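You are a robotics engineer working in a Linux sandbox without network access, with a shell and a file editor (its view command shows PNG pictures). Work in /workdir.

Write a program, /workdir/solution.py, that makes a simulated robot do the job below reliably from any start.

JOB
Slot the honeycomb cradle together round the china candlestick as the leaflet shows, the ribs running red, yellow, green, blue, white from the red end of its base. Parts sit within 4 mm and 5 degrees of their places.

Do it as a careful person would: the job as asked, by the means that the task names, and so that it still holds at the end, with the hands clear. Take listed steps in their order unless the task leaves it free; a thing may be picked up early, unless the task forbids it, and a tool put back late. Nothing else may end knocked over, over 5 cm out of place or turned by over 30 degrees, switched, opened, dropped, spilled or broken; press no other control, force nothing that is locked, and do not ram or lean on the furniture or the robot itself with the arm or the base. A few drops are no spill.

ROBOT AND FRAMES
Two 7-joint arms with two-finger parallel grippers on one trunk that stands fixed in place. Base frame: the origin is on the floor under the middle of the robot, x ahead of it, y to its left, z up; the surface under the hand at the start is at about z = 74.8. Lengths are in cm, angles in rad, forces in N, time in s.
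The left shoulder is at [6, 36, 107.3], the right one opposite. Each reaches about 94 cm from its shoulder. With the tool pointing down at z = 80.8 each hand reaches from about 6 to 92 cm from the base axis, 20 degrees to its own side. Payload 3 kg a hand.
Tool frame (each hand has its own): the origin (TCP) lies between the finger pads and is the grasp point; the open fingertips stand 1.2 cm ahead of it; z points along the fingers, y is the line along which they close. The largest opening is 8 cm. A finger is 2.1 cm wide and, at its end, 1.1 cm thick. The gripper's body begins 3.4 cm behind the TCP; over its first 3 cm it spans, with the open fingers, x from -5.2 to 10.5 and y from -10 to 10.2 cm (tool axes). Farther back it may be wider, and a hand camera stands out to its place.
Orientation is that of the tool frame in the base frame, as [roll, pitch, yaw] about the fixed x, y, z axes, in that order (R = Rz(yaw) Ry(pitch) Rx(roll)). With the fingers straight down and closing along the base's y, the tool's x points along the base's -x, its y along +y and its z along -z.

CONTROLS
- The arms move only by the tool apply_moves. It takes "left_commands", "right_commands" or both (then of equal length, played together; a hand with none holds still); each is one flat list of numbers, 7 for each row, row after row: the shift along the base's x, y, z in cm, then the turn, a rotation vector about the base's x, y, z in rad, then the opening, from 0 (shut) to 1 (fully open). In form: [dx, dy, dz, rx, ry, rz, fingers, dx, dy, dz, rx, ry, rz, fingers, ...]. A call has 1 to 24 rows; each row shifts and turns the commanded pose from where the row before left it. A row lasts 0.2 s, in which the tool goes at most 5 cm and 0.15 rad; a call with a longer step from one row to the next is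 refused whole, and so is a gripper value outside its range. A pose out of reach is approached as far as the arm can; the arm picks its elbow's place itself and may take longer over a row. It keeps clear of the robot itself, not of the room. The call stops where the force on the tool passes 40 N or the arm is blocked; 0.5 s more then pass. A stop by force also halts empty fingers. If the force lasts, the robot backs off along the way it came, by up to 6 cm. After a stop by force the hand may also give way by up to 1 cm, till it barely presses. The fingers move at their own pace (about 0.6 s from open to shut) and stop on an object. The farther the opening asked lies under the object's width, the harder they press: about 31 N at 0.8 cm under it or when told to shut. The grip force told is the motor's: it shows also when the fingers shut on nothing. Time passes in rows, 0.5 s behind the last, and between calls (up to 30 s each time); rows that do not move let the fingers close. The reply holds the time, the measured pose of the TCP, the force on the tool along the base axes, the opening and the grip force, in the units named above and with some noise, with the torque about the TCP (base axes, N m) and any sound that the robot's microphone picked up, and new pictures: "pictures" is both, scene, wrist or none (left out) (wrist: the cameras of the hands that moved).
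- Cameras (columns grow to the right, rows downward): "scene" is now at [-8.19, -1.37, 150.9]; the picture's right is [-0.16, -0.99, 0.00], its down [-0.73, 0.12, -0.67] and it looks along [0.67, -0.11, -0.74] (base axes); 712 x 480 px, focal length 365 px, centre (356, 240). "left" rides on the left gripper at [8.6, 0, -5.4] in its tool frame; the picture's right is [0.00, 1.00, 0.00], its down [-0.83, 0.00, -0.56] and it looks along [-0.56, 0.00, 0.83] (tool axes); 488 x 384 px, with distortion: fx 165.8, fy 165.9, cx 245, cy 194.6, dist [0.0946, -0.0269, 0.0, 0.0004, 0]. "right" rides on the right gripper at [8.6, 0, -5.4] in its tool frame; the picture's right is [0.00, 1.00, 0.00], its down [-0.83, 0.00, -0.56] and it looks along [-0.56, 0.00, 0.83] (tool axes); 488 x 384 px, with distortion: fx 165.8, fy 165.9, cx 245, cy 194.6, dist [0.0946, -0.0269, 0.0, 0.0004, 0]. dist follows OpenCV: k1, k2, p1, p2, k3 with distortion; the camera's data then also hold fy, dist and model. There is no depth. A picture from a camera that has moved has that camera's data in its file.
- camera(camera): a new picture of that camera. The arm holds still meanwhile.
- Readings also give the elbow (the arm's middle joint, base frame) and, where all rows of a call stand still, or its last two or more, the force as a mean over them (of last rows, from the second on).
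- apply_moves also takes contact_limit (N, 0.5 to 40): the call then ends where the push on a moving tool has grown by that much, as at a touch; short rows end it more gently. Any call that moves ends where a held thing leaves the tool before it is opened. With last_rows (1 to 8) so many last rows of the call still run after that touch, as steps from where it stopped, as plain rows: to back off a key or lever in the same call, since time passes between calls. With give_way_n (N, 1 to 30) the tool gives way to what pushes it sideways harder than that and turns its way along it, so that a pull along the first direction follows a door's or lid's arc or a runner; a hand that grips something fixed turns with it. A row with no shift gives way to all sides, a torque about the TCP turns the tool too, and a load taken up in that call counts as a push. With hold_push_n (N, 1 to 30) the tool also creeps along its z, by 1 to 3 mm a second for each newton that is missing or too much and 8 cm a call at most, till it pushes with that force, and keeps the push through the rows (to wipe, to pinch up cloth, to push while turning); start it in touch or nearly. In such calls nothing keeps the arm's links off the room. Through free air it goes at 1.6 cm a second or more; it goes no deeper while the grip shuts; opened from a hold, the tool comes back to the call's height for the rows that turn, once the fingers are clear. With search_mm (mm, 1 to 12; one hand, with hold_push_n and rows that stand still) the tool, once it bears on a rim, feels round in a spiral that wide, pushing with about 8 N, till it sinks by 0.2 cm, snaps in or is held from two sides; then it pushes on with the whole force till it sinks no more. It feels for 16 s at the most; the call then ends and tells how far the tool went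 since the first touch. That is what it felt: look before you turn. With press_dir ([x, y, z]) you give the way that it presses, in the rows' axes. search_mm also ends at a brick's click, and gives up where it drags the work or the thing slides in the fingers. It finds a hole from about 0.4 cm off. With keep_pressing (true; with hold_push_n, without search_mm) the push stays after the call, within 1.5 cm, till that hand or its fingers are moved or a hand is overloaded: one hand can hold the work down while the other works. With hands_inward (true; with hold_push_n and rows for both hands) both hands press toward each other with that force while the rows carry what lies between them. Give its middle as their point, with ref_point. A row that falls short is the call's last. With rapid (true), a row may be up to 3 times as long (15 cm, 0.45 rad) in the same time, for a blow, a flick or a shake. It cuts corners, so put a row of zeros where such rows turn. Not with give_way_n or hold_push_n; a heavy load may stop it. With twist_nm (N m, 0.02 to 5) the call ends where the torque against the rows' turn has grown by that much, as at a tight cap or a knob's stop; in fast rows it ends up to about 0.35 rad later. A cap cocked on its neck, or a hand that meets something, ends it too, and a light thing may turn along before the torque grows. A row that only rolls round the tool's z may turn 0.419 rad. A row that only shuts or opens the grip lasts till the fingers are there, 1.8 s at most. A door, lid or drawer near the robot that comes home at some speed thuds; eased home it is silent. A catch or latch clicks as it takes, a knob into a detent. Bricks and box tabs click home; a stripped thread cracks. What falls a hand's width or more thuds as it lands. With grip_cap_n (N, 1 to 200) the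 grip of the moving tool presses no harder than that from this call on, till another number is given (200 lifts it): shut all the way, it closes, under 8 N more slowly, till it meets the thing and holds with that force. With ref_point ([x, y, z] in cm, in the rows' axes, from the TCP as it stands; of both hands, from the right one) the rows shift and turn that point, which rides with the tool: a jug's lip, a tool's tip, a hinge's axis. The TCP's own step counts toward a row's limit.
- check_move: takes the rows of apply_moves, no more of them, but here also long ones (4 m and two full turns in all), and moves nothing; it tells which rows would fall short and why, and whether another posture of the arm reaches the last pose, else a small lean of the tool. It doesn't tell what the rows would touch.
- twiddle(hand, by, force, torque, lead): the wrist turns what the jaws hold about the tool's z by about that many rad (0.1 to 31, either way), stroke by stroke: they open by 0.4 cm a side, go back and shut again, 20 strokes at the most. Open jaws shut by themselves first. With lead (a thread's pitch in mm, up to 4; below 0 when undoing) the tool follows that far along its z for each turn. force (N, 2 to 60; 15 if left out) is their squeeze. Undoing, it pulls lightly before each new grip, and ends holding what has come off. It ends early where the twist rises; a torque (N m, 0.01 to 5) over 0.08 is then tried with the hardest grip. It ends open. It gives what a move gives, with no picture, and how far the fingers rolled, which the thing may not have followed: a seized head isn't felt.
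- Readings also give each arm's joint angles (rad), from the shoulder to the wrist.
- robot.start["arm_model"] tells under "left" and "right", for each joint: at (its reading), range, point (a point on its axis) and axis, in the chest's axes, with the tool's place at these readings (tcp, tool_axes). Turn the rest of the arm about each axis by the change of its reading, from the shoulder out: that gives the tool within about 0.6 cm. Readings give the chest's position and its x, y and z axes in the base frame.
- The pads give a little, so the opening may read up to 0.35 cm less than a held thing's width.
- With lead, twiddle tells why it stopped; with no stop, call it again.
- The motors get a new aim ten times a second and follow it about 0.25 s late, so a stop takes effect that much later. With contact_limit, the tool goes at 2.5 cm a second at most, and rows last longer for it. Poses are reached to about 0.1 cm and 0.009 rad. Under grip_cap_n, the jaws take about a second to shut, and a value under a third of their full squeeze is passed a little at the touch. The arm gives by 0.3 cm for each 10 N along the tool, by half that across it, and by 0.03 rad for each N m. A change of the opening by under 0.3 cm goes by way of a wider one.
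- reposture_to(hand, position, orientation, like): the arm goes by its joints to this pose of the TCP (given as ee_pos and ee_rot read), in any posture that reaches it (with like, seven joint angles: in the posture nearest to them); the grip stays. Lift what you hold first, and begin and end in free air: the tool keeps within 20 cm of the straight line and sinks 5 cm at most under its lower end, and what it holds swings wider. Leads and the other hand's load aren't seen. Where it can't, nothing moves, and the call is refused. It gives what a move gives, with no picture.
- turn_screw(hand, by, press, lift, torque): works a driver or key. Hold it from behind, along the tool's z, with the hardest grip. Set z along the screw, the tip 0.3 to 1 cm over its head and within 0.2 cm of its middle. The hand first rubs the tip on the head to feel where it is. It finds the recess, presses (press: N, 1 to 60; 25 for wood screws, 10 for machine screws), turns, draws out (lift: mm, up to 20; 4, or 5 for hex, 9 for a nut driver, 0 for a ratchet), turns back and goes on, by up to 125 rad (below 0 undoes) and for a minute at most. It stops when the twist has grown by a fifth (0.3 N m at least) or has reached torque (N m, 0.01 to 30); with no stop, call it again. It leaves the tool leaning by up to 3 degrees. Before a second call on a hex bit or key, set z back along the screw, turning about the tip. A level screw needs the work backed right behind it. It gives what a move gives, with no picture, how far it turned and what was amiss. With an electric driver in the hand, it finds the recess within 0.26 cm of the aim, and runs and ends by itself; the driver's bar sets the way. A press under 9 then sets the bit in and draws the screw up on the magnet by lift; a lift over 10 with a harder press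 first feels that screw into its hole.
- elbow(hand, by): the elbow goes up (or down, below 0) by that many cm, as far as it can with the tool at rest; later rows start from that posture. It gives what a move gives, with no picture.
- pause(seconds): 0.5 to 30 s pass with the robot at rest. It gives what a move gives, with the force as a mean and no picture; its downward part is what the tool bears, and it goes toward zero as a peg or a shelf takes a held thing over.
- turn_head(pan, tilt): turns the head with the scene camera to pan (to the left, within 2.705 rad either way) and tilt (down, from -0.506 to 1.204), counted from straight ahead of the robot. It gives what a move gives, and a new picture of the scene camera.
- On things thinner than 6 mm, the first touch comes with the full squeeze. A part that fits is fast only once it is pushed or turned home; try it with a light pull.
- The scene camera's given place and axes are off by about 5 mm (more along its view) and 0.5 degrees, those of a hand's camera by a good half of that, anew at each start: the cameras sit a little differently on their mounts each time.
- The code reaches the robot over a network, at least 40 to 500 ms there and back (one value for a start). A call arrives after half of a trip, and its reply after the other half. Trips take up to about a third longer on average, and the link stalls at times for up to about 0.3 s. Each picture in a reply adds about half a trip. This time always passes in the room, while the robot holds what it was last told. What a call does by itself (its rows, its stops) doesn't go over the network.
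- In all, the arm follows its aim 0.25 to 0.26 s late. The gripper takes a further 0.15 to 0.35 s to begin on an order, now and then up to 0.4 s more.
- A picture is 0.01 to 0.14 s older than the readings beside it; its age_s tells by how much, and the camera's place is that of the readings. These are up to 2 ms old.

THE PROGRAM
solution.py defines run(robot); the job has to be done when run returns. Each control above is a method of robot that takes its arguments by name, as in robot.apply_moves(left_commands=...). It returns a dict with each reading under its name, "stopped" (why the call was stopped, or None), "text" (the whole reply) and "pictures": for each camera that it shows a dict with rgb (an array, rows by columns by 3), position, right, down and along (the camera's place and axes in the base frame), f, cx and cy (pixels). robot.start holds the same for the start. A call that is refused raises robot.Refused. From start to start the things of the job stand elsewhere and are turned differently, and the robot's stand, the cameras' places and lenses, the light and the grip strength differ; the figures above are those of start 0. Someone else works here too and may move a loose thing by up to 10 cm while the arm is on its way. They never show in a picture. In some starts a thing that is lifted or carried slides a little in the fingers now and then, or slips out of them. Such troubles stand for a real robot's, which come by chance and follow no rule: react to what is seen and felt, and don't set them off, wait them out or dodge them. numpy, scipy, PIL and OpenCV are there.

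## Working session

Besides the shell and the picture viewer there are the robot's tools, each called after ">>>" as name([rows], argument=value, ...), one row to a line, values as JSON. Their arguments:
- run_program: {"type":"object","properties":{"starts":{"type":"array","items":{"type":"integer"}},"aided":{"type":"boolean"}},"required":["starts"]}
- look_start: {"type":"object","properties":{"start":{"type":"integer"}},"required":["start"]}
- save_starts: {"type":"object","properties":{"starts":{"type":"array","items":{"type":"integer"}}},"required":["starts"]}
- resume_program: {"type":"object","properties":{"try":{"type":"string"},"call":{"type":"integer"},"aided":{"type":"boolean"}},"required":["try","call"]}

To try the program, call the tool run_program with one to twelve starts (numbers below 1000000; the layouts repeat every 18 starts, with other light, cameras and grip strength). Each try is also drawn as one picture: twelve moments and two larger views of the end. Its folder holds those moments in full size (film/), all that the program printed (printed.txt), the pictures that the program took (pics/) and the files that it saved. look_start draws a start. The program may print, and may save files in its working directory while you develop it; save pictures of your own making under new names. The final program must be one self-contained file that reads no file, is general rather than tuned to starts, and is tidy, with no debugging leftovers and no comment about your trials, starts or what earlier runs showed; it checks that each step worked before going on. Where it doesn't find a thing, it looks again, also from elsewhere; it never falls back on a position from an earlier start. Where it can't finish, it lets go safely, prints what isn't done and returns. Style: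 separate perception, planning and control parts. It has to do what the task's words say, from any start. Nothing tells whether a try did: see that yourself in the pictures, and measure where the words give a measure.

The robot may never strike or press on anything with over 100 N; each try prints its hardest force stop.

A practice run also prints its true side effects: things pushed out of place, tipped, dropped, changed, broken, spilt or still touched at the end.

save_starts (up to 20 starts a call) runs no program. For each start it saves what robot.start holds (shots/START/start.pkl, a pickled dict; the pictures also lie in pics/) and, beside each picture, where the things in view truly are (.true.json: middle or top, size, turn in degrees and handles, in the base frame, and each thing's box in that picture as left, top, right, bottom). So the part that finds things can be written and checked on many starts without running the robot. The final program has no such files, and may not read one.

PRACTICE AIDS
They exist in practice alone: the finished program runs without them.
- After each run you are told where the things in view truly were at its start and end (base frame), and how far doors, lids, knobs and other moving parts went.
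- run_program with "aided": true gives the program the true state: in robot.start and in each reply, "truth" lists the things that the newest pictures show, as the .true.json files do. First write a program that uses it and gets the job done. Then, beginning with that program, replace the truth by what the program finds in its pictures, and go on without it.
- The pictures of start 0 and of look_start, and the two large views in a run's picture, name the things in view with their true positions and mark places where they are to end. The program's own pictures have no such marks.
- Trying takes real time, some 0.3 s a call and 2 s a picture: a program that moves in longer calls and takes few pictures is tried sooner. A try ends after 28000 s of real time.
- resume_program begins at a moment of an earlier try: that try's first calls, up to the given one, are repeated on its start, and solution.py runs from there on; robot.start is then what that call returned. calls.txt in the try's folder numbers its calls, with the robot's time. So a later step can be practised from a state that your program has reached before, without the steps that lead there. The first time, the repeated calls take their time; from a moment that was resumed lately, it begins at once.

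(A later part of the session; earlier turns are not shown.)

View /workdir/runs/017_start84/film.png

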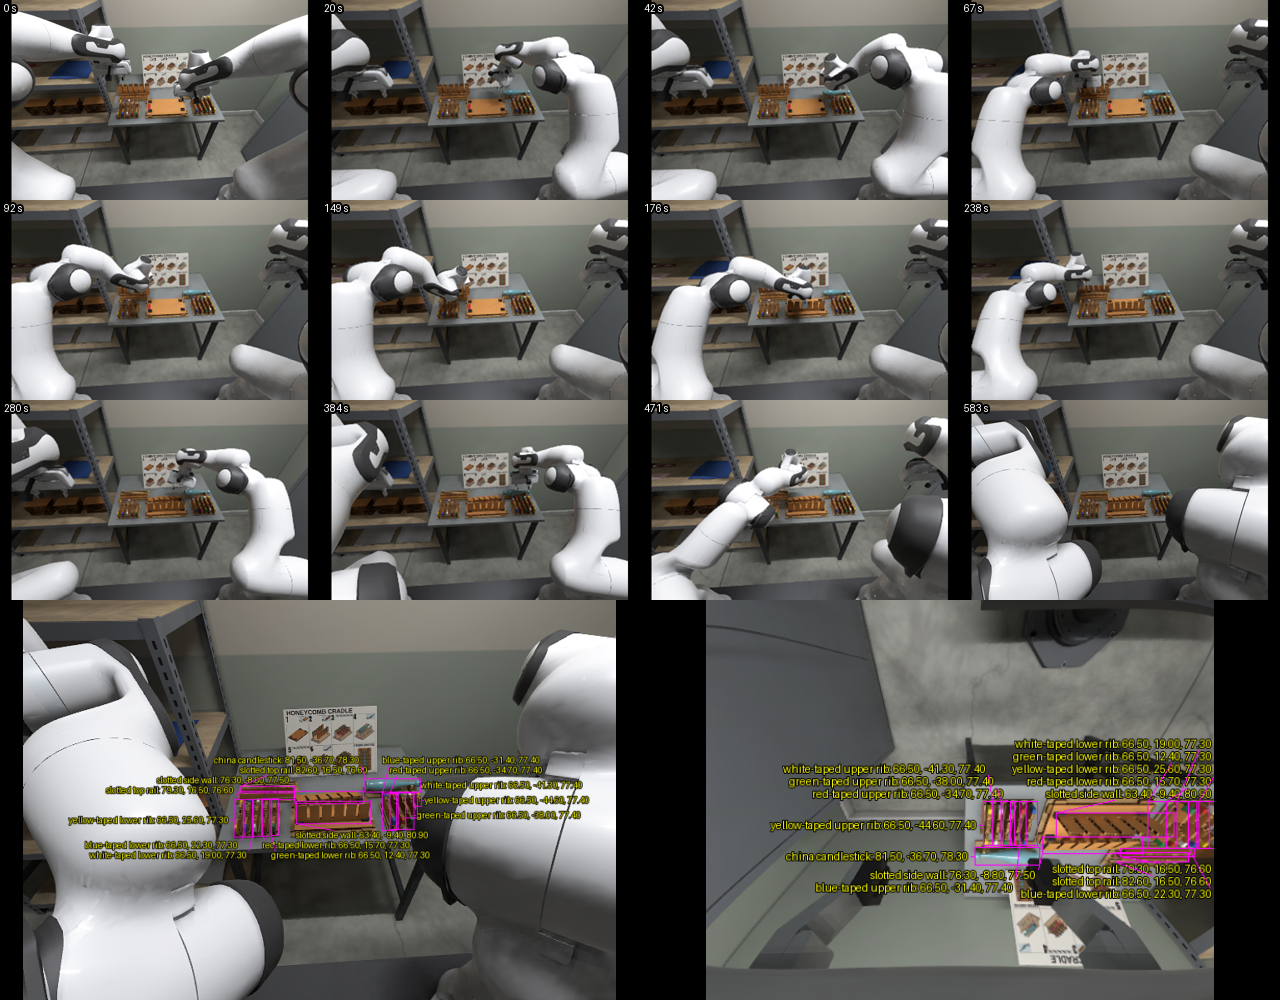

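```bash
cd /workdir; cp solution.py dev/solution_run017.py; ls runs/017_start84 runs/017_start84/film; ls runs/017_start84/pics | wc -l; sed -n 75,200p runs/017_start84/calls.txt | cut -c1-220
```

```text
runs/017_start84:
calls.txt
film
film.png
pics
printed.txt
solution.py

runs/017_start84/film:
00_0s.png
01_20s.png
02_42s.png
03_67s.png
04_92s.png
05_149s.png
06_176s.png
07_238s.png
08_280s.png
09_384s.png
10_471s.png
11_583s.png
160
75 140.6 s camera
76 141.7 s check_move
77 143.7 s apply_moves
78 143.9 s camera
79 149.1 s check_move
80 152.7 s apply_moves
81 154.0 s apply_moves
82 155.6 s apply_moves
83 157.1 s check_move
84 157.3 s camera
85 160.7 s apply_moves
86 162.6 s apply_moves
87 164.6 s apply_moves
88 166.1 s check_move
89 170.2 s apply_moves
90 171.6 s apply_moves
91 173.0 s apply_moves
92 175.9 s apply_moves
93 177.6 s apply_moves
94 179.2 s apply_moves
95 180.0 s check_move
96 183.8 s apply_moves
97 184.0 s camera
98 185.2 s check_move
99 187.2 s apply_moves
100 187.4 s camera
101 200.8 s check_move
102 201.7 s check_move
103 205.1 s apply_moves
104 205.3 s camera
105 206.4 s check_move
106 208.3 s apply_moves
107 208.6 s camera
108 222.8 s check_move
109 223.8 s check_move
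110 225.5 s apply_moves
111 225.8 s camera
112 227.0 s check_move
113 228.8 s apply_moves
114 229.1 s camera
115 234.6 s check_move
116 238.4 s apply_moves
117 239.9 s apply_moves
118 241.5 s apply_moves
119 243.1 s check_move
120 243.3 s camera
121 246.4 s apply_moves
122 248.1 s apply_moves
123 250.2 s apply_moves
124 251.7 s check_move
125 255.8 s apply_moves
126 257.4 s apply_moves
127 259.0 s apply_moves
128 260.6 s apply_moves
129 262.8 s apply_moves
130 265.3 s apply_moves
131 267.2 s apply_moves
132 268.8 s apply_moves
133 269.6 s check_move
134 274.6 s apply_moves
135 274.9 s check_move
136 278.9 s apply_moves
137 279.2 s camera
138 280.1 s check_move
139 282.2 s apply_moves
140 282.4 s camera
141 283.5 s check_move
142 285.7 s apply_moves
143 285.9 s camera
144 287.1 s check_move
145 289.3 s apply_moves
146 289.5 s camera
147 290.4 s check_move
148 292.4 s apply_moves
149 292.7 s camera
150 323.1 s check_move
151 327.2 s apply_moves
152 327.6 s check_move
153 333.0 s apply_moves
154 333.2 s camera
155 334.3 s check_move
156 336.3 s apply_moves
157 336.5 s camera
158 337.6 s check_move
159 343.2 s apply_moves
160 344.4 s apply_moves
161 344.7 s camera
162 345.8 s check_move
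163 349.9 s apply_moves
164 350.1 s camera
165 351.2 s check_move
166 354.8 s apply_moves
167 355.1 s camera
168 356.1 s check_move
169 358.6 s apply_moves
170 358.8 s camera
171 359.8 s check_move
172 361.8 s apply_moves
173 362.1 s camera
174 363.3 s check_move
175 365.7 s apply_moves
176 366.0 s camera
177 367.1 s check_move
178 369.1 s apply_moves
179 369.3 s camera
180 370.4 s check_move
181 373.1 s apply_moves
182 373.4 s camera
183 374.4 s check_move
184 379.5 s apply_moves
185 379.8 s check_move
186 383.4 s apply_moves
187 383.7 s camera
188 384.6 s check_move
189 386.6 s apply_moves
190 386.9 s camera
191 387.8 s check_move
192 389.9 s apply_moves
193 390.2 s camera
194 391.3 s check_move
195 393.9 s apply_moves
196 394.1 s camera
197 395.2 s check_move
198 398.7 s apply_moves
199 399.0 s camera
200 400.1 s check_move
```

```bash
cd /workdir; ls runs/017_start84/pics | tr '\n' ' ' | cut -c1-1500; python3 - <<'E'
import cv2,glob,numpy as np
fs=sorted(glob.glob('runs/017_start84/pics/*.png'))
print(len(fs))
sel=[f for f in fs][28:40]
ims=[cv2.imread(f) for f in sel]
for f,i in zip(sel,ims): cv2.putText(i,f.split('/')[-1],(5,15),0,0.5,(0,255,255),1)
ims=[cv2.resize(i,(488,384)) for i in ims]
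cv2.imwrite('v/out.png',np.vstack([np.hstack(ims[k:k+4]) for k in (0,4,8)]))
E
```

```text
000_left.json 000_left.png 000_right.json 000_right.png 000_scene.json 000_scene.png 004_scene.json 004_scene.png 010_right.json 010_right.png 014_right.json 014_right.png 018_right.json 018_right.png 021_right.json 021_right.png 025_right.json 025_right.png 028_right.json 028_right.png 032_right.json 032_right.png 035_right.json 035_right.png 039_right.json 039_right.png 042_right.json 042_right.png 046_right.json 046_right.png 053_left.json 053_left.png 056_left.json 056_left.png 061_left.json 061_left.png 065_left.json 065_left.png 068_left.json 068_left.png 072_left.json 072_left.png 075_left.json 075_left.png 079_left.json 079_left.png 082_left.json 082_left.png 086_left.json 086_left.png 091_left.json 091_left.png 094_left.json 094_left.png 102_left.json 102_left.png 117_left.json 117_left.png 121_left.json 121_left.png 126_left.json 126_left.png 129_left.json 129_left.png 134_left.json 134_left.png 137_left.json 137_left.png 144_left.json 144_left.png 163_right.json 163_right.png 167_right.json 167_right.png 170_right.json 170_right.png 173_right.json 173_right.png 176_right.json 176_right.png 182_left.json 182_left.png 185_left.json 185_left.png 190_left.json 190_left.png 193_left.json 193_left.png 196_left.json 196_left.png 199_left.json 199_left.png 203_left.json 203_left.png 206_left.json 206_left.png 209_left.json 209_left.png 212_left.json 212_left.png 218_right.json 218_right.png 221_right.json 221_right.png 224_right.json 224_right.png 227_right.json 227_right.
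80
```

View /workdir/v/out.png

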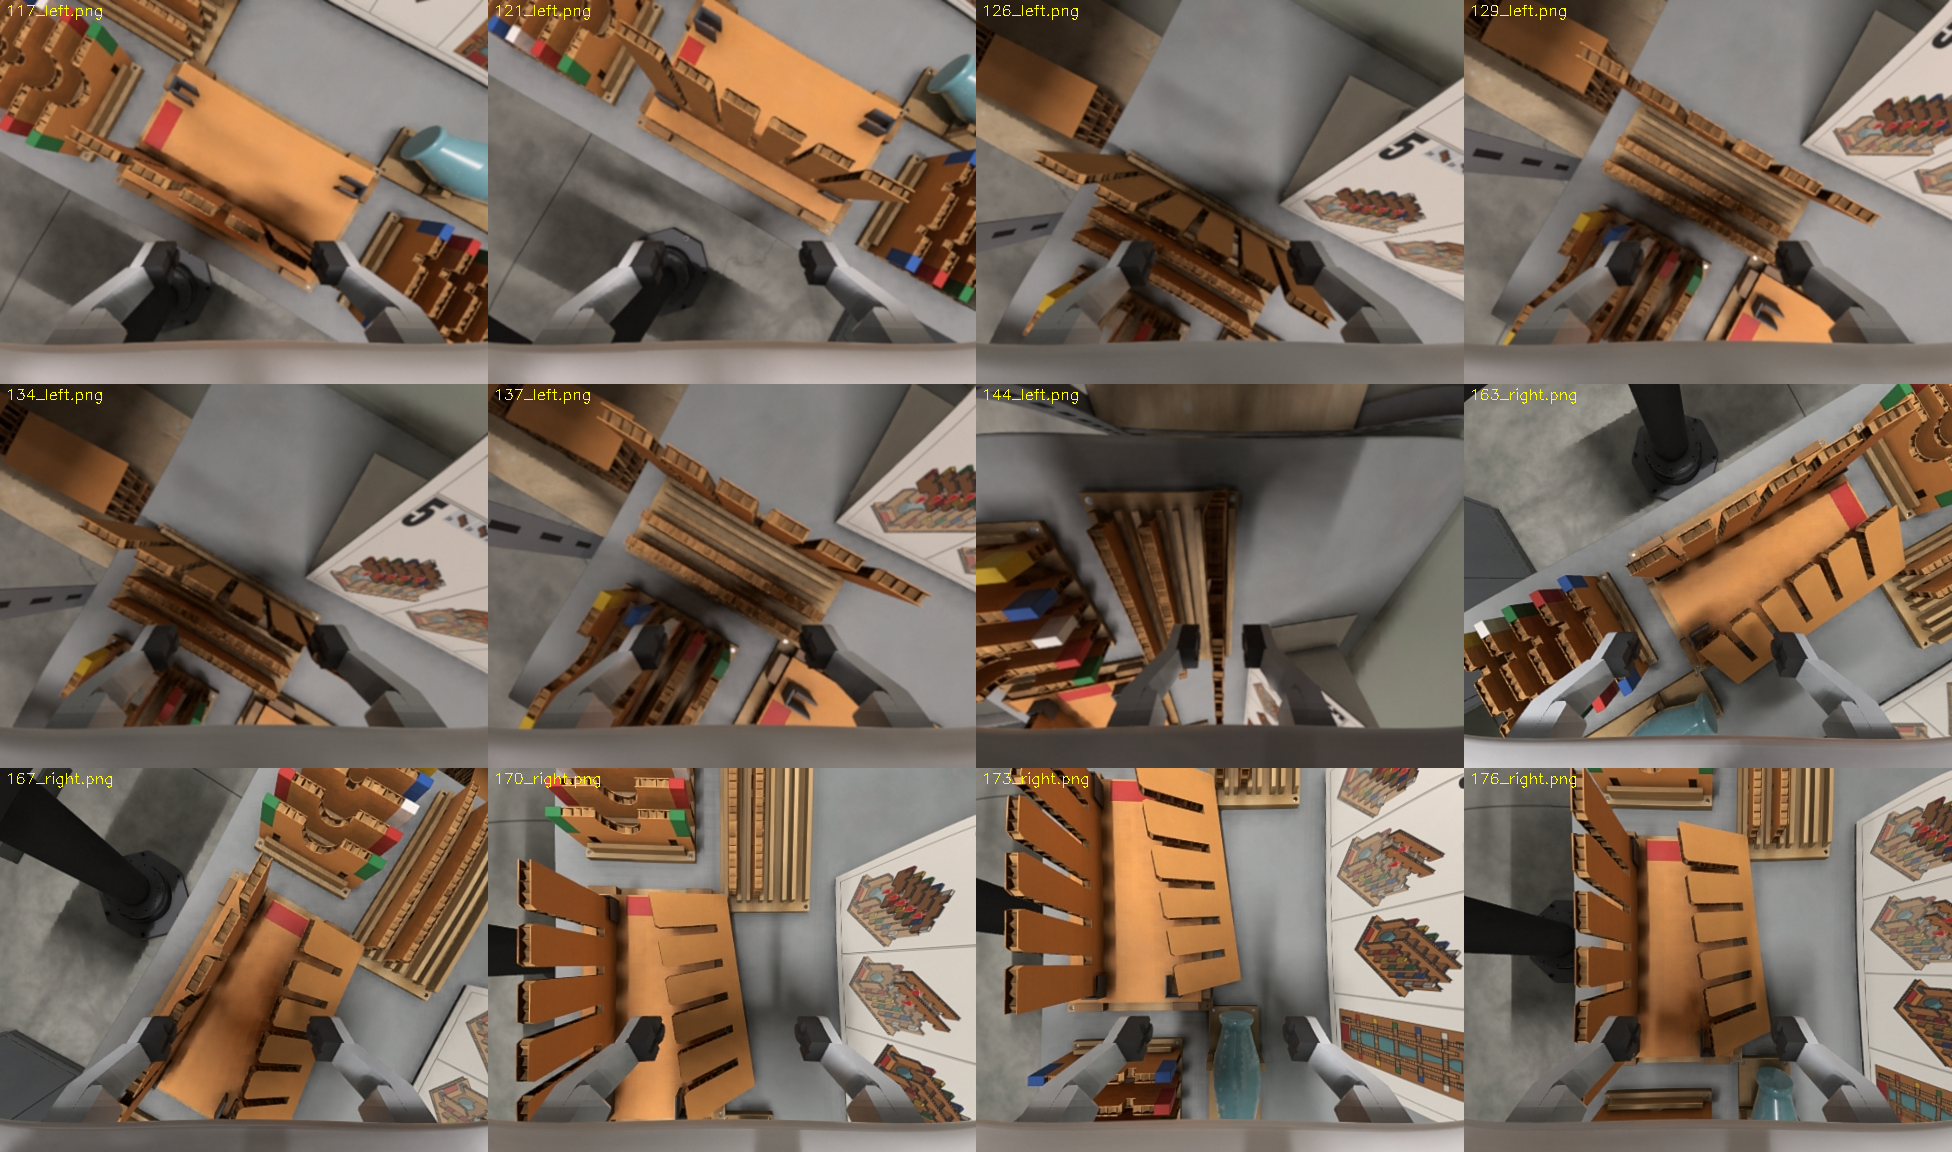

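```bash
cd /workdir; cat > dev/probe.py <<'E'
def run(robot):
    print(robot.start["text"][:1200])
    o = robot.camera(camera="left")
    print([(t["name"], t["centre"], t["yaw"], t.get("tilt")) for t in o.get("truth", []) if "wall" in t["name"]])
    robot.camera(camera="scene")
E
cp dev/probe.py solution.py
```

```text
(no output)
```

>>> resume_program(try="017_start84", call=127, aided=true)

```text
start 84: the program ran to its end; ended at 257 s after 2 calls; force stops 0; side effects: cr wall1 is still touched; picture: runs/018_start84/film.png
truly, at the start (base frame, cm): slotted side wall middle [85.5, 16.5, 79.4], turned -90.0 degrees; slotted top rail middle [79.3, 16.5, 76.6], turned -90.0 degrees; slotted side wall middle [88.6, 16.5, 79.4], turned -90.0 degrees; slotted top rail middle [82.4, 16.5, 76.6], turned -90.0 degrees; red-taped lower rib middle [66.5, 15.7, 77.3], turned 0.0 degrees; yellow-taped lower rib middle [66.5, 25.6, 77.3], turned 0.0 degrees; green-taped lower rib middle [66.5, 12.4, 77.3], turned 0.0 degrees; blue-taped lower rib middle [66.5, 22.3, 77.3], turned 0.0 degrees; white-taped lower rib middle [66.5, 19.0, 77.3], turned 0.0 degrees; red-taped upper rib middle [66.5, -34.7, 77.4], turned 0.0 degrees; yellow-taped upper rib middle [66.5, -44.6, 77.4], turned 0.0 degrees; green-taped upper rib middle [66.5, -38.0, 77.4], turned 0.0 degrees; blue-taped upper rib middle [66.5, -31.4, 77.4], turned 0.0 degrees; white-taped upper rib middle [66.5, -41.3, 77.4], turned 0.0 degrees; china candlestick middle [81.5, -36.7, 78.3], turned -9.0 degrees; cradle base middle [68.3, -9.5, 76.3], turned -90.0 degrees
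truly, at the end (base frame, cm): slotted side wall middle [63.4, -9.4, 80.9], turned -90.0 degrees; slotted top rail middle [79.3, 16.5, 76.6], turned -90.0 degrees; slotted side wall middle [76.0, -8.3, 81.4], turned -82.0 degrees; slotted top rail middle [82.5, 16.4, 76.6], turned -90.0 degrees; red-taped lower rib middle [66.5, 15.7, 77.3], turned 0.0 degrees; yellow-taped lower rib middle [66.5, 25.6, 77.3], turned 0.0 degrees; green-taped lower rib middle [66.5, 12.4, 77.3], turned 0.0 degrees; blue-taped lower rib middle [66.5, 22.3, 77.3], turned 0.0 degrees; white-taped lower rib middle [66.5, 19.0, 77.3], turned 0.0 degrees; red-taped upper rib middle [66.5, -34.7, 77.4], turned 0.0 degrees; yellow-taped upper rib middle [66.5, -44.6, 77.4], turned 0.0 degrees; green-taped upper rib middle [66.5, -38.0, 77.4], turned 0.0 degrees; blue-taped upper rib middle [66.5, -31.4, 77.4], turned 0.0 degrees; white-taped upper rib middle [66.5, -41.3, 77.4], turned 0.0 degrees; china candlestick middle [81.5, -36.7, 78.3], turned -9.0 degrees; cradle base middle [68.4, -9.4, 76.3], turned -90.0 degrees
time_s: 256.1
left_ee_pos: [73.51, -2.6, 87.8]
left_ee_rot: [3.14, 0.003, 1.582]
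left_ft_force: [1.5, 0.9, 1.4]
left_mean force: [1.92, 0.26, 1.79]
left_ft_torque: [-0.3, -0.41, 0.48]
left_grip_width: 1.18
left_gripper_force: 30.8
left_joint angles: [0.283, 1.023, 0.408, 1.04, -0.38, 1.143, -0.892]
left_elbow: [34.73, 24.18, 117.32]
right_ee_pos: [37.0, -53.5, 117.07]
right_ee_rot: [3.138, 0.003, -3.142]
right_ft_force: [0.1, 0.4, 0.0]
right_mean force: [-0.23, 0.18, -0.02]
right_ft_torque: [0.02, 0.01, -0.01]
right_grip_width: 7.96
right_gripper_force: 0.0
right_joint angles: [-0.576, -0.649, 0.045, 2.423, 0.033, 1.367, -0.546]
right_elbow: [-4.22, -28.53, 137.6]
left joints allow a turn about the tool's z of: [2.793, -3.142]
chest position: [-0.02, 0.01, 107.3]
chest axes: [[1.0, 0.0, 0.0], [0.0, 1.0, 0.0], [0.0, 0.0, 1.0]]
head pan, tilt: [-0.061, 0.737]
[('slotted side wall', [63.4, -9.4, 80.9], -90.0, 0), ('slotted side wall', [76.0, -8.3, 81.4], -82.0, 27)]
```

>>> resume_program(try="017_start84", call=123, aided=true)

```text
start 84: the program ran to its end; ended at 248 s after 2 calls; force stops 0; side effects: cr wall1 is still touched; picture: runs/019_start84/film.png
truly, at the start (base frame, cm): slotted side wall middle [85.5, 16.5, 79.4], turned -90.0 degrees; slotted top rail middle [79.3, 16.5, 76.6], turned -90.0 degrees; slotted side wall middle [88.6, 16.5, 79.4], turned -90.0 degrees; slotted top rail middle [82.4, 16.5, 76.6], turned -90.0 degrees; red-taped lower rib middle [66.5, 15.7, 77.3], turned 0.0 degrees; yellow-taped lower rib middle [66.5, 25.6, 77.3], turned 0.0 degrees; green-taped lower rib middle [66.5, 12.4, 77.3], turned 0.0 degrees; blue-taped lower rib middle [66.5, 22.3, 77.3], turned 0.0 degrees; white-taped lower rib middle [66.5, 19.0, 77.3], turned 0.0 degrees; red-taped upper rib middle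 [66.5, -34.7, 77.4], turned 0.0 degrees; yellow-taped upper rib middle [66.5, -44.6, 77.4], turned 0.0 degrees; green-taped upper rib middle [66.5, -38.0, 77.4], turned 0.0 degrees; blue-taped upper rib middle [66.5, -31.4, 77.4], turned 0.0 degrees; white-taped upper rib middle [66.5, -41.3, 77.4], turned 0.0 degrees; china candlestick middle [81.5, -36.7, 78.3], turned -9.0 degrees; cradle base middle [68.3, -9.5, 76.3], turned -90.0 degrees
truly, at the end (base frame, cm): slotted side wall middle [63.4, -9.4, 80.9], turned -90.0 degrees; slotted top rail middle [79.3, 16.5, 76.6], turned -90.0 degrees; slotted side wall middle [87.8, 16.5, 81.8], turned -90.0 degrees; slotted top rail middle [82.4, 16.5, 76.6], turned -90.0 degrees; red-taped lower rib middle [66.5, 15.7, 77.3], turned 0.0 degrees; yellow-taped lower rib middle [66.5, 25.6, 77.3], turned 0.0 degrees; green-taped lower rib middle [66.5, 12.4, 77.3], turned 0.0 degrees; blue-taped lower rib middle [66.5, 22.3, 77.3], turned 0.0 degrees; white-taped lower rib middle [66.5, 19.0, 77.3], turned 0.0 degrees; red-taped upper rib middle [66.5, -34.7, 77.4], turned 0.0 degrees; yellow-taped upper rib middle [66.5, -44.6, 77.4], turned 0.0 degrees; green-taped upper rib middle [66.5, -38.0, 77.4], turned 0.0 degrees; blue-taped upper rib middle [66.5, -31.4, 77.4], turned 0.0 degrees; white-taped upper rib middle [66.5, -41.3, 77.4], turned 0.0 degrees; china candlestick middle [81.5, -36.7, 78.3], turned -9.0 degrees; cradle base middle [68.4, -9.4, 76.3], turned -90.0 degrees
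time_s: 247.6
left_ee_pos: [87.21, 23.25, 85.33]
left_ee_rot: [2.96, 0.002, 1.571]
left_ft_force: [-0.9, 0.4, -0.8]
left_ft_torque: [-0.04, -0.02, 0.02]
left_grip_width: 0.92
left_gripper_force: 30.6
left_joint angles: [-0.017, 1.129, 0.333, 0.934, -0.393, 0.949, -1.262]
left_elbow: [38.07, 33.68, 113.71]
right_ee_pos: [36.99, -53.5, 117.07]
right_ee_rot: [3.138, 0.004, 3.142]
right_ft_force: [0.2, 0.5, 0.1]
right_ft_torque: [0.0, 0.01, 0.0]
right_grip_width: 7.96
right_gripper_force: 0.1
right_joint angles: [-0.576, -0.649, 0.045, 2.423, 0.033, 1.367, -0.546]
right_elbow: [-4.15, -28.91, 137.68]
left joints allow a turn about the tool's z of: [2.443, -3.665]
chest position: [-0.02, 0.01, 107.3]
chest axes: [[1.0, 0.0, 0.0], [0.0, 1.0, 0.0], [0.0, 0.0, 1.0]]
head pan, tilt: [-0.061, 0.737]
[('slotted side wall', [63.4, -9.4, 80.9], -90.0, 0), ('slotted side wall', [87.8, 16.5, 81.8], -90.0, 10)]
```

>>> resume_program(try="017_start84", call=125, aided=true)

```text
start 84: the program ran to its end; ended at 254 s after 2 calls; force stops 0; side effects: cr wall1 is still touched; picture: runs/020_start84/film.png
truly, at the start (base frame, cm): slotted side wall middle [85.5, 16.5, 79.4], turned -90.0 degrees; slotted top rail middle [79.3, 16.5, 76.6], turned -90.0 degrees; slotted side wall middle [88.6, 16.5, 79.4], turned -90.0 degrees; slotted top rail middle [82.4, 16.5, 76.6], turned -90.0 degrees; red-taped lower rib middle [66.5, 15.7, 77.3], turned 0.0 degrees; yellow-taped lower rib middle [66.5, 25.6, 77.3], turned 0.0 degrees; green-taped lower rib middle [66.5, 12.4, 77.3], turned 0.0 degrees; blue-taped lower rib middle [66.5, 22.3, 77.3], turned 0.0 degrees; white-taped lower rib middle [66.5, 19.0, 77.3], turned 0.0 degrees; red-taped upper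 rib middle [66.5, -34.7, 77.4], turned 0.0 degrees; yellow-taped upper rib middle [66.5, -44.6, 77.4], turned 0.0 degrees; green-taped upper rib middle [66.5, -38.0, 77.4], turned 0.0 degrees; blue-taped upper rib middle [66.5, -31.4, 77.4], turned 0.0 degrees; white-taped upper rib middle [66.5, -41.3, 77.4], turned 0.0 degrees; china candlestick middle [81.5, -36.7, 78.3], turned -9.0 degrees; cradle base middle [68.3, -9.5, 76.3], turned -90.0 degrees
truly, at the end (base frame, cm): slotted side wall middle [63.4, -9.4, 80.9], turned -90.0 degrees; slotted top rail middle [79.3, 16.5, 76.6], turned -90.0 degrees; slotted side wall middle [75.9, -8.5, 81.3], turned -82.0 degrees; slotted top rail middle [82.5, 16.4, 76.6], turned -90.0 degrees; red-taped lower rib middle [66.5, 15.7, 77.3], turned 0.0 degrees; yellow-taped lower rib middle [66.5, 25.6, 77.3], turned 0.0 degrees; green-taped lower rib middle [66.5, 12.4, 77.3], turned 0.0 degrees; blue-taped lower rib middle [66.5, 22.3, 77.3], turned 0.0 degrees; white-taped lower rib middle [66.5, 19.0, 77.3], turned 0.0 degrees; red-taped upper rib middle [66.5, -34.7, 77.4], turned 0.0 degrees; yellow-taped upper rib middle [66.5, -44.6, 77.4], turned 0.0 degrees; green-taped upper rib middle [66.5, -38.0, 77.4], turned 0.0 degrees; blue-taped upper rib middle [66.5, -31.4, 77.4], turned 0.0 degrees; white-taped upper rib middle [66.5, -41.3, 77.4], turned 0.0 degrees; china candlestick middle [81.5, -36.7, 78.3], turned -9.0 degrees; cradle base middle [68.4, -9.4, 76.3], turned -90.0 degrees
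time_s: 253.0
left_ee_pos: [73.39, -2.93, 87.77]
left_ee_rot: [3.135, 0.01, 1.58]
left_ft_force: [1.4, 0.8, 1.5]
left_ft_torque: [-0.37, -0.41, 0.45]
left_grip_width: 1.22
left_gripper_force: 30.6
left_joint angles: [0.283, 1.018, 0.412, 1.052, -0.38, 1.129, -0.888]
left_elbow: [34.87, 24.08, 117.41]
right_ee_pos: [37.0, -53.48, 117.08]
right_ee_rot: [3.138, 0.004, 3.142]
right_ft_force: [0.2, 0.5, 0.1]
right_ft_torque: [-0.01, 0.01, 0.0]
right_grip_width: 7.96
right_gripper_force: 0.1
right_joint angles: [-0.576, -0.649, 0.045, 2.423, 0.033, 1.367, -0.546]
right_elbow: [-4.15, -28.91, 137.68]
left joints allow a turn about the tool's z of: [2.793, -3.142]
chest position: [-0.02, 0.02, 107.3]
chest axes: [[1.0, 0.0, 0.0], [0.0, 1.0, -0.0001], [0.0, 0.0001, 1.0]]
head pan, tilt: [-0.061, 0.737]
[('slotted side wall', [63.4, -9.4, 80.9], -90.0, 0), ('slotted side wall', [75.9, -8.6, 81.4], -82.0, 27)]
```

```bash
cd /workdir; cp dev/solution_run017.py solution.py; ls runs/019_start84/pics runs/020_start84/pics | tail -20; python3 - <<'E'
import cv2,glob,numpy as np
sel=[]
for r in ('019','020'):
    fs=sorted(glob.glob(f'runs/{r}_start84/pics/*.png'))
    sel+= [[f for f in fs if 'left' in f][-1], [f for f in fs if 'scene' in f][-1]]
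ims=[cv2.resize(cv2.imread(f),(854,640) if 'left' in f else (950,640)) for f in sel]
cv2.imwrite('v/out.png',np.vstack([np.hstack(ims[k:k+2]) for k in (0,2)]))
E
```

```text
runs/019_start84/pics:
151_left.json
151_left.png
152_scene.json
152_scene.png

runs/020_start84/pics:
154_left.json
154_left.png
155_scene.json
155_scene.png
```

View /workdir/v/out.png

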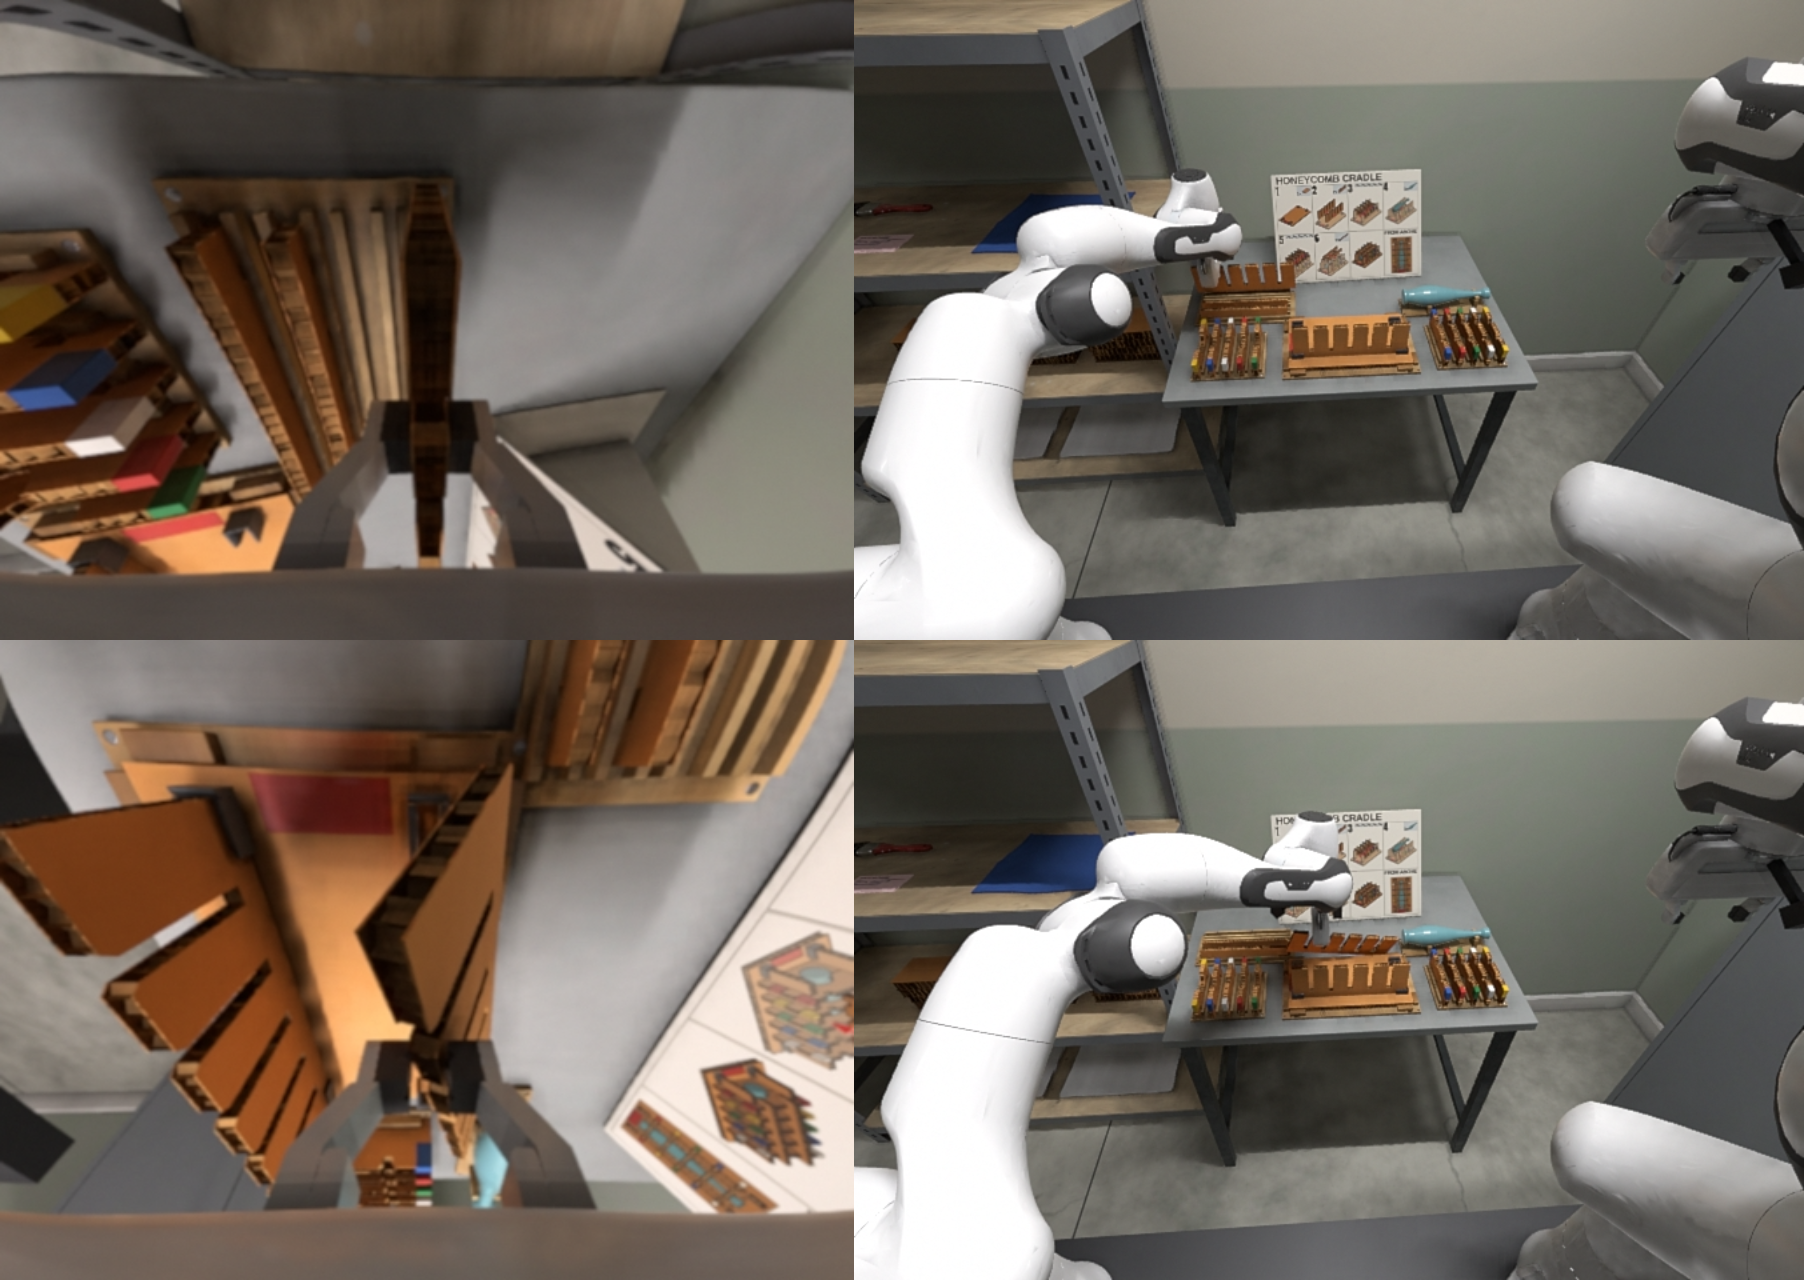

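```bash
cd /workdir; cat dev/t_heldstat.py dev/cases.py dev/hist.py dev/util.py; ls runs | cut -c1-3 | uniq -c
```

```text
import re,glob,sys,numpy as np,collections
np.set_printoptions(suppress=True,precision=2,linewidth=200)
rows=[]
for f in sorted(glob.glob('/workdir/runs/01[1-9]*/dev.txt')+glob.glob('/workdir/runs/02*/dev.txt')):
    plan=None; force=None
    for l in open(f):
        m=re.match(r'   plan (\w+) at \[(.*?)\] z \[(.*?)\] yaw (\S+) (\S+)',l)
        if m: plan=(m[1],np.array(m[2].split(),float),np.array(m[3].split(),float),int(m[5])-int(m[4]))
        m=re.search(r' deliver .* w (\S+) (\S+) q',l)
        if m: force=float(m[2]); w=float(m[1])
        m=re.match(r'   held (.*) true off \[(.*?)\] yaw (\S+) (\S+) tilt (\S+)',l)
        if m and plan: rows.append((f.split('/')[-2],m[1],plan,np.array(m[2].split(),float),float(m[5]) if m[5]!='None' else 0,force,w))
g=collections.defaultdict(list)
for r in rows:
    kind=' '.join(r[1].split()[-2:]); tilt=round(np.degrees(np.arcsin(abs(r[2][2][0]))))
    g[kind,abs(r[2][1][0]),r[2][1][2],tilt].append(r)
for k in sorted(g):
    R=g[k]; off=np.array([np.linalg.norm(r[3]) for r in R]); t=np.array([r[4] for r in R])
    print(k,len(R),'off',np.percentile(off,[50,90,100]),'tilt',np.percentile(t,[50,90,100]),'spin',sorted({abs(r[2][3])//45*45 for r in R}))
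for r in rows:
    if np.linalg.norm(r[3])>0.45 or (r[4]>3 and r[1]!='candlestick'): print(r[0],r[1],r[2][1],r[2][2],r[2][3],'off',r[3],'tilt',r[4],'F',r[5],r[6])
from util import *
from sol import *
def load(run,kinds):
    L=pickle.load(open(f'/workdir/runs/{run}/log.pkl','rb')); out=[]
    for kind,p,vs,others in pickle.load(open(f'/workdir/runs/{run}/cases.pkl','rb')):
        if kind not in kinds or not vs: continue
        views=[]
        for i,h,cam,tool in vs:
            pic=L[i]['reply']['pictures'][h]; v=View(dict(pic,rgb=cv2.imdecode(pic['rgb'],1)),tool,[e['reply'][h+'_grip_width'] for e in L[:i+1] if h+'_grip_width' in e['reply']][-1]); v.camera=cam; v.index=i; views.append(v)
        part=Part(*p); T=[t for i,*_ in vs for t in L[i]['reply'].get('truth') or [] if kind_of(t)==p[:2]]
        t=min(T,key=lambda t:np.linalg.norm(truth_pose(t)[:3,3]-part.pose[:3,3])) if T else None
        out.append((part,views,[Part(*o) for o in others],t))
    return out
R10=[f'010_start{s}' for s in (36,19,20,22,23,24,25,26,29,32)]
R11=[f'011_start{s}' for s in (29,25,23,26,21,27,28,30,31,33,34,35)]
import sys,pickle
L=pickle.load(open(f'/workdir/runs/{sys.argv[1]}/log.pkl','rb')); last=None
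for i,e in enumerate(L):
    T=[t for t in e['reply'].get('truth') or [] if sys.argv[2] in t['name']]
    s=sorted((tuple(round(x,1) for x in t['centre']),t['yaw'],t.get('tilt')) for t in T)
    if s and s!=last and (len(sys.argv)<4 or int(sys.argv[3])<=i<=int(sys.argv[4])): print(i,e['tag'],s); last=s
from data import *
S=build()
KIND={'wall':'wall','lower':'lower','upper':'upper','rail':'rail','candlestick':'stick','cradle base':'base'}
def kind_of(t):
    for k,v in KIND.items():
        if k in t['name']: return v,(t['name'].split('-')[0] if 'taped' in t['name'] else '')
def truth_pose(t):
    c=t['centre']
    if 'cand' in t['name'] or 'base' in t['name']: return S.shift(*c)@S.turn('z',-90)
    return S.shift(c[0],c[1],c[2]-t['size'][2]/2)@S.turn('z',t['yaw'])
def truth_parts(R,upto=None,since=0):
    """truth of all things as of record number upto (positions persist when unseen)"""
    known=[]
    for r in R[since:upto]:
        for key in {kind_of(t) for t in r['truth'] or [] if kind_of(t)}:
            new=[S.Part(*key,truth_pose(t)) for t in r['truth'] if kind_of(t)==key]
            old=[p for p in known if (p.kind,p.colour)==key]; n=2 if key[0] in('wall','rail') else 1
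            old.sort(key=lambda p:-min(np.linalg.norm(p.pose[:3,3]-q.pose[:3,3]) for q in new))
            known=[p for p in known if (p.kind,p.colour)!=key]+new+old[:n-len(new)]
    return known
def overlay(view,parts,others=(),scale=3):
    im=cv2.resize(np.clip(view.image*1.15,0,255).astype(np.uint8),None,fx=scale,fy=scale,interpolation=cv2.INTER_CUBIC)
    sc=S.EdgeScan(parts,[view],others,1)
    for u,v in view.pixels(sc.points)[0]: cv2.circle(im,(int((u+.5)*scale),int((v+.5)*scale)),1,(0,255,255),-1)
    return im
      1 002
      1 003
      2 004
      4 005
      4 006
      6 007
     10 008
      2 009
     10 010
     12 011
      4 012
     12 013
     12 014
     12 015
     12 016
     12 017
      1 018
      1 019
      1 020
```

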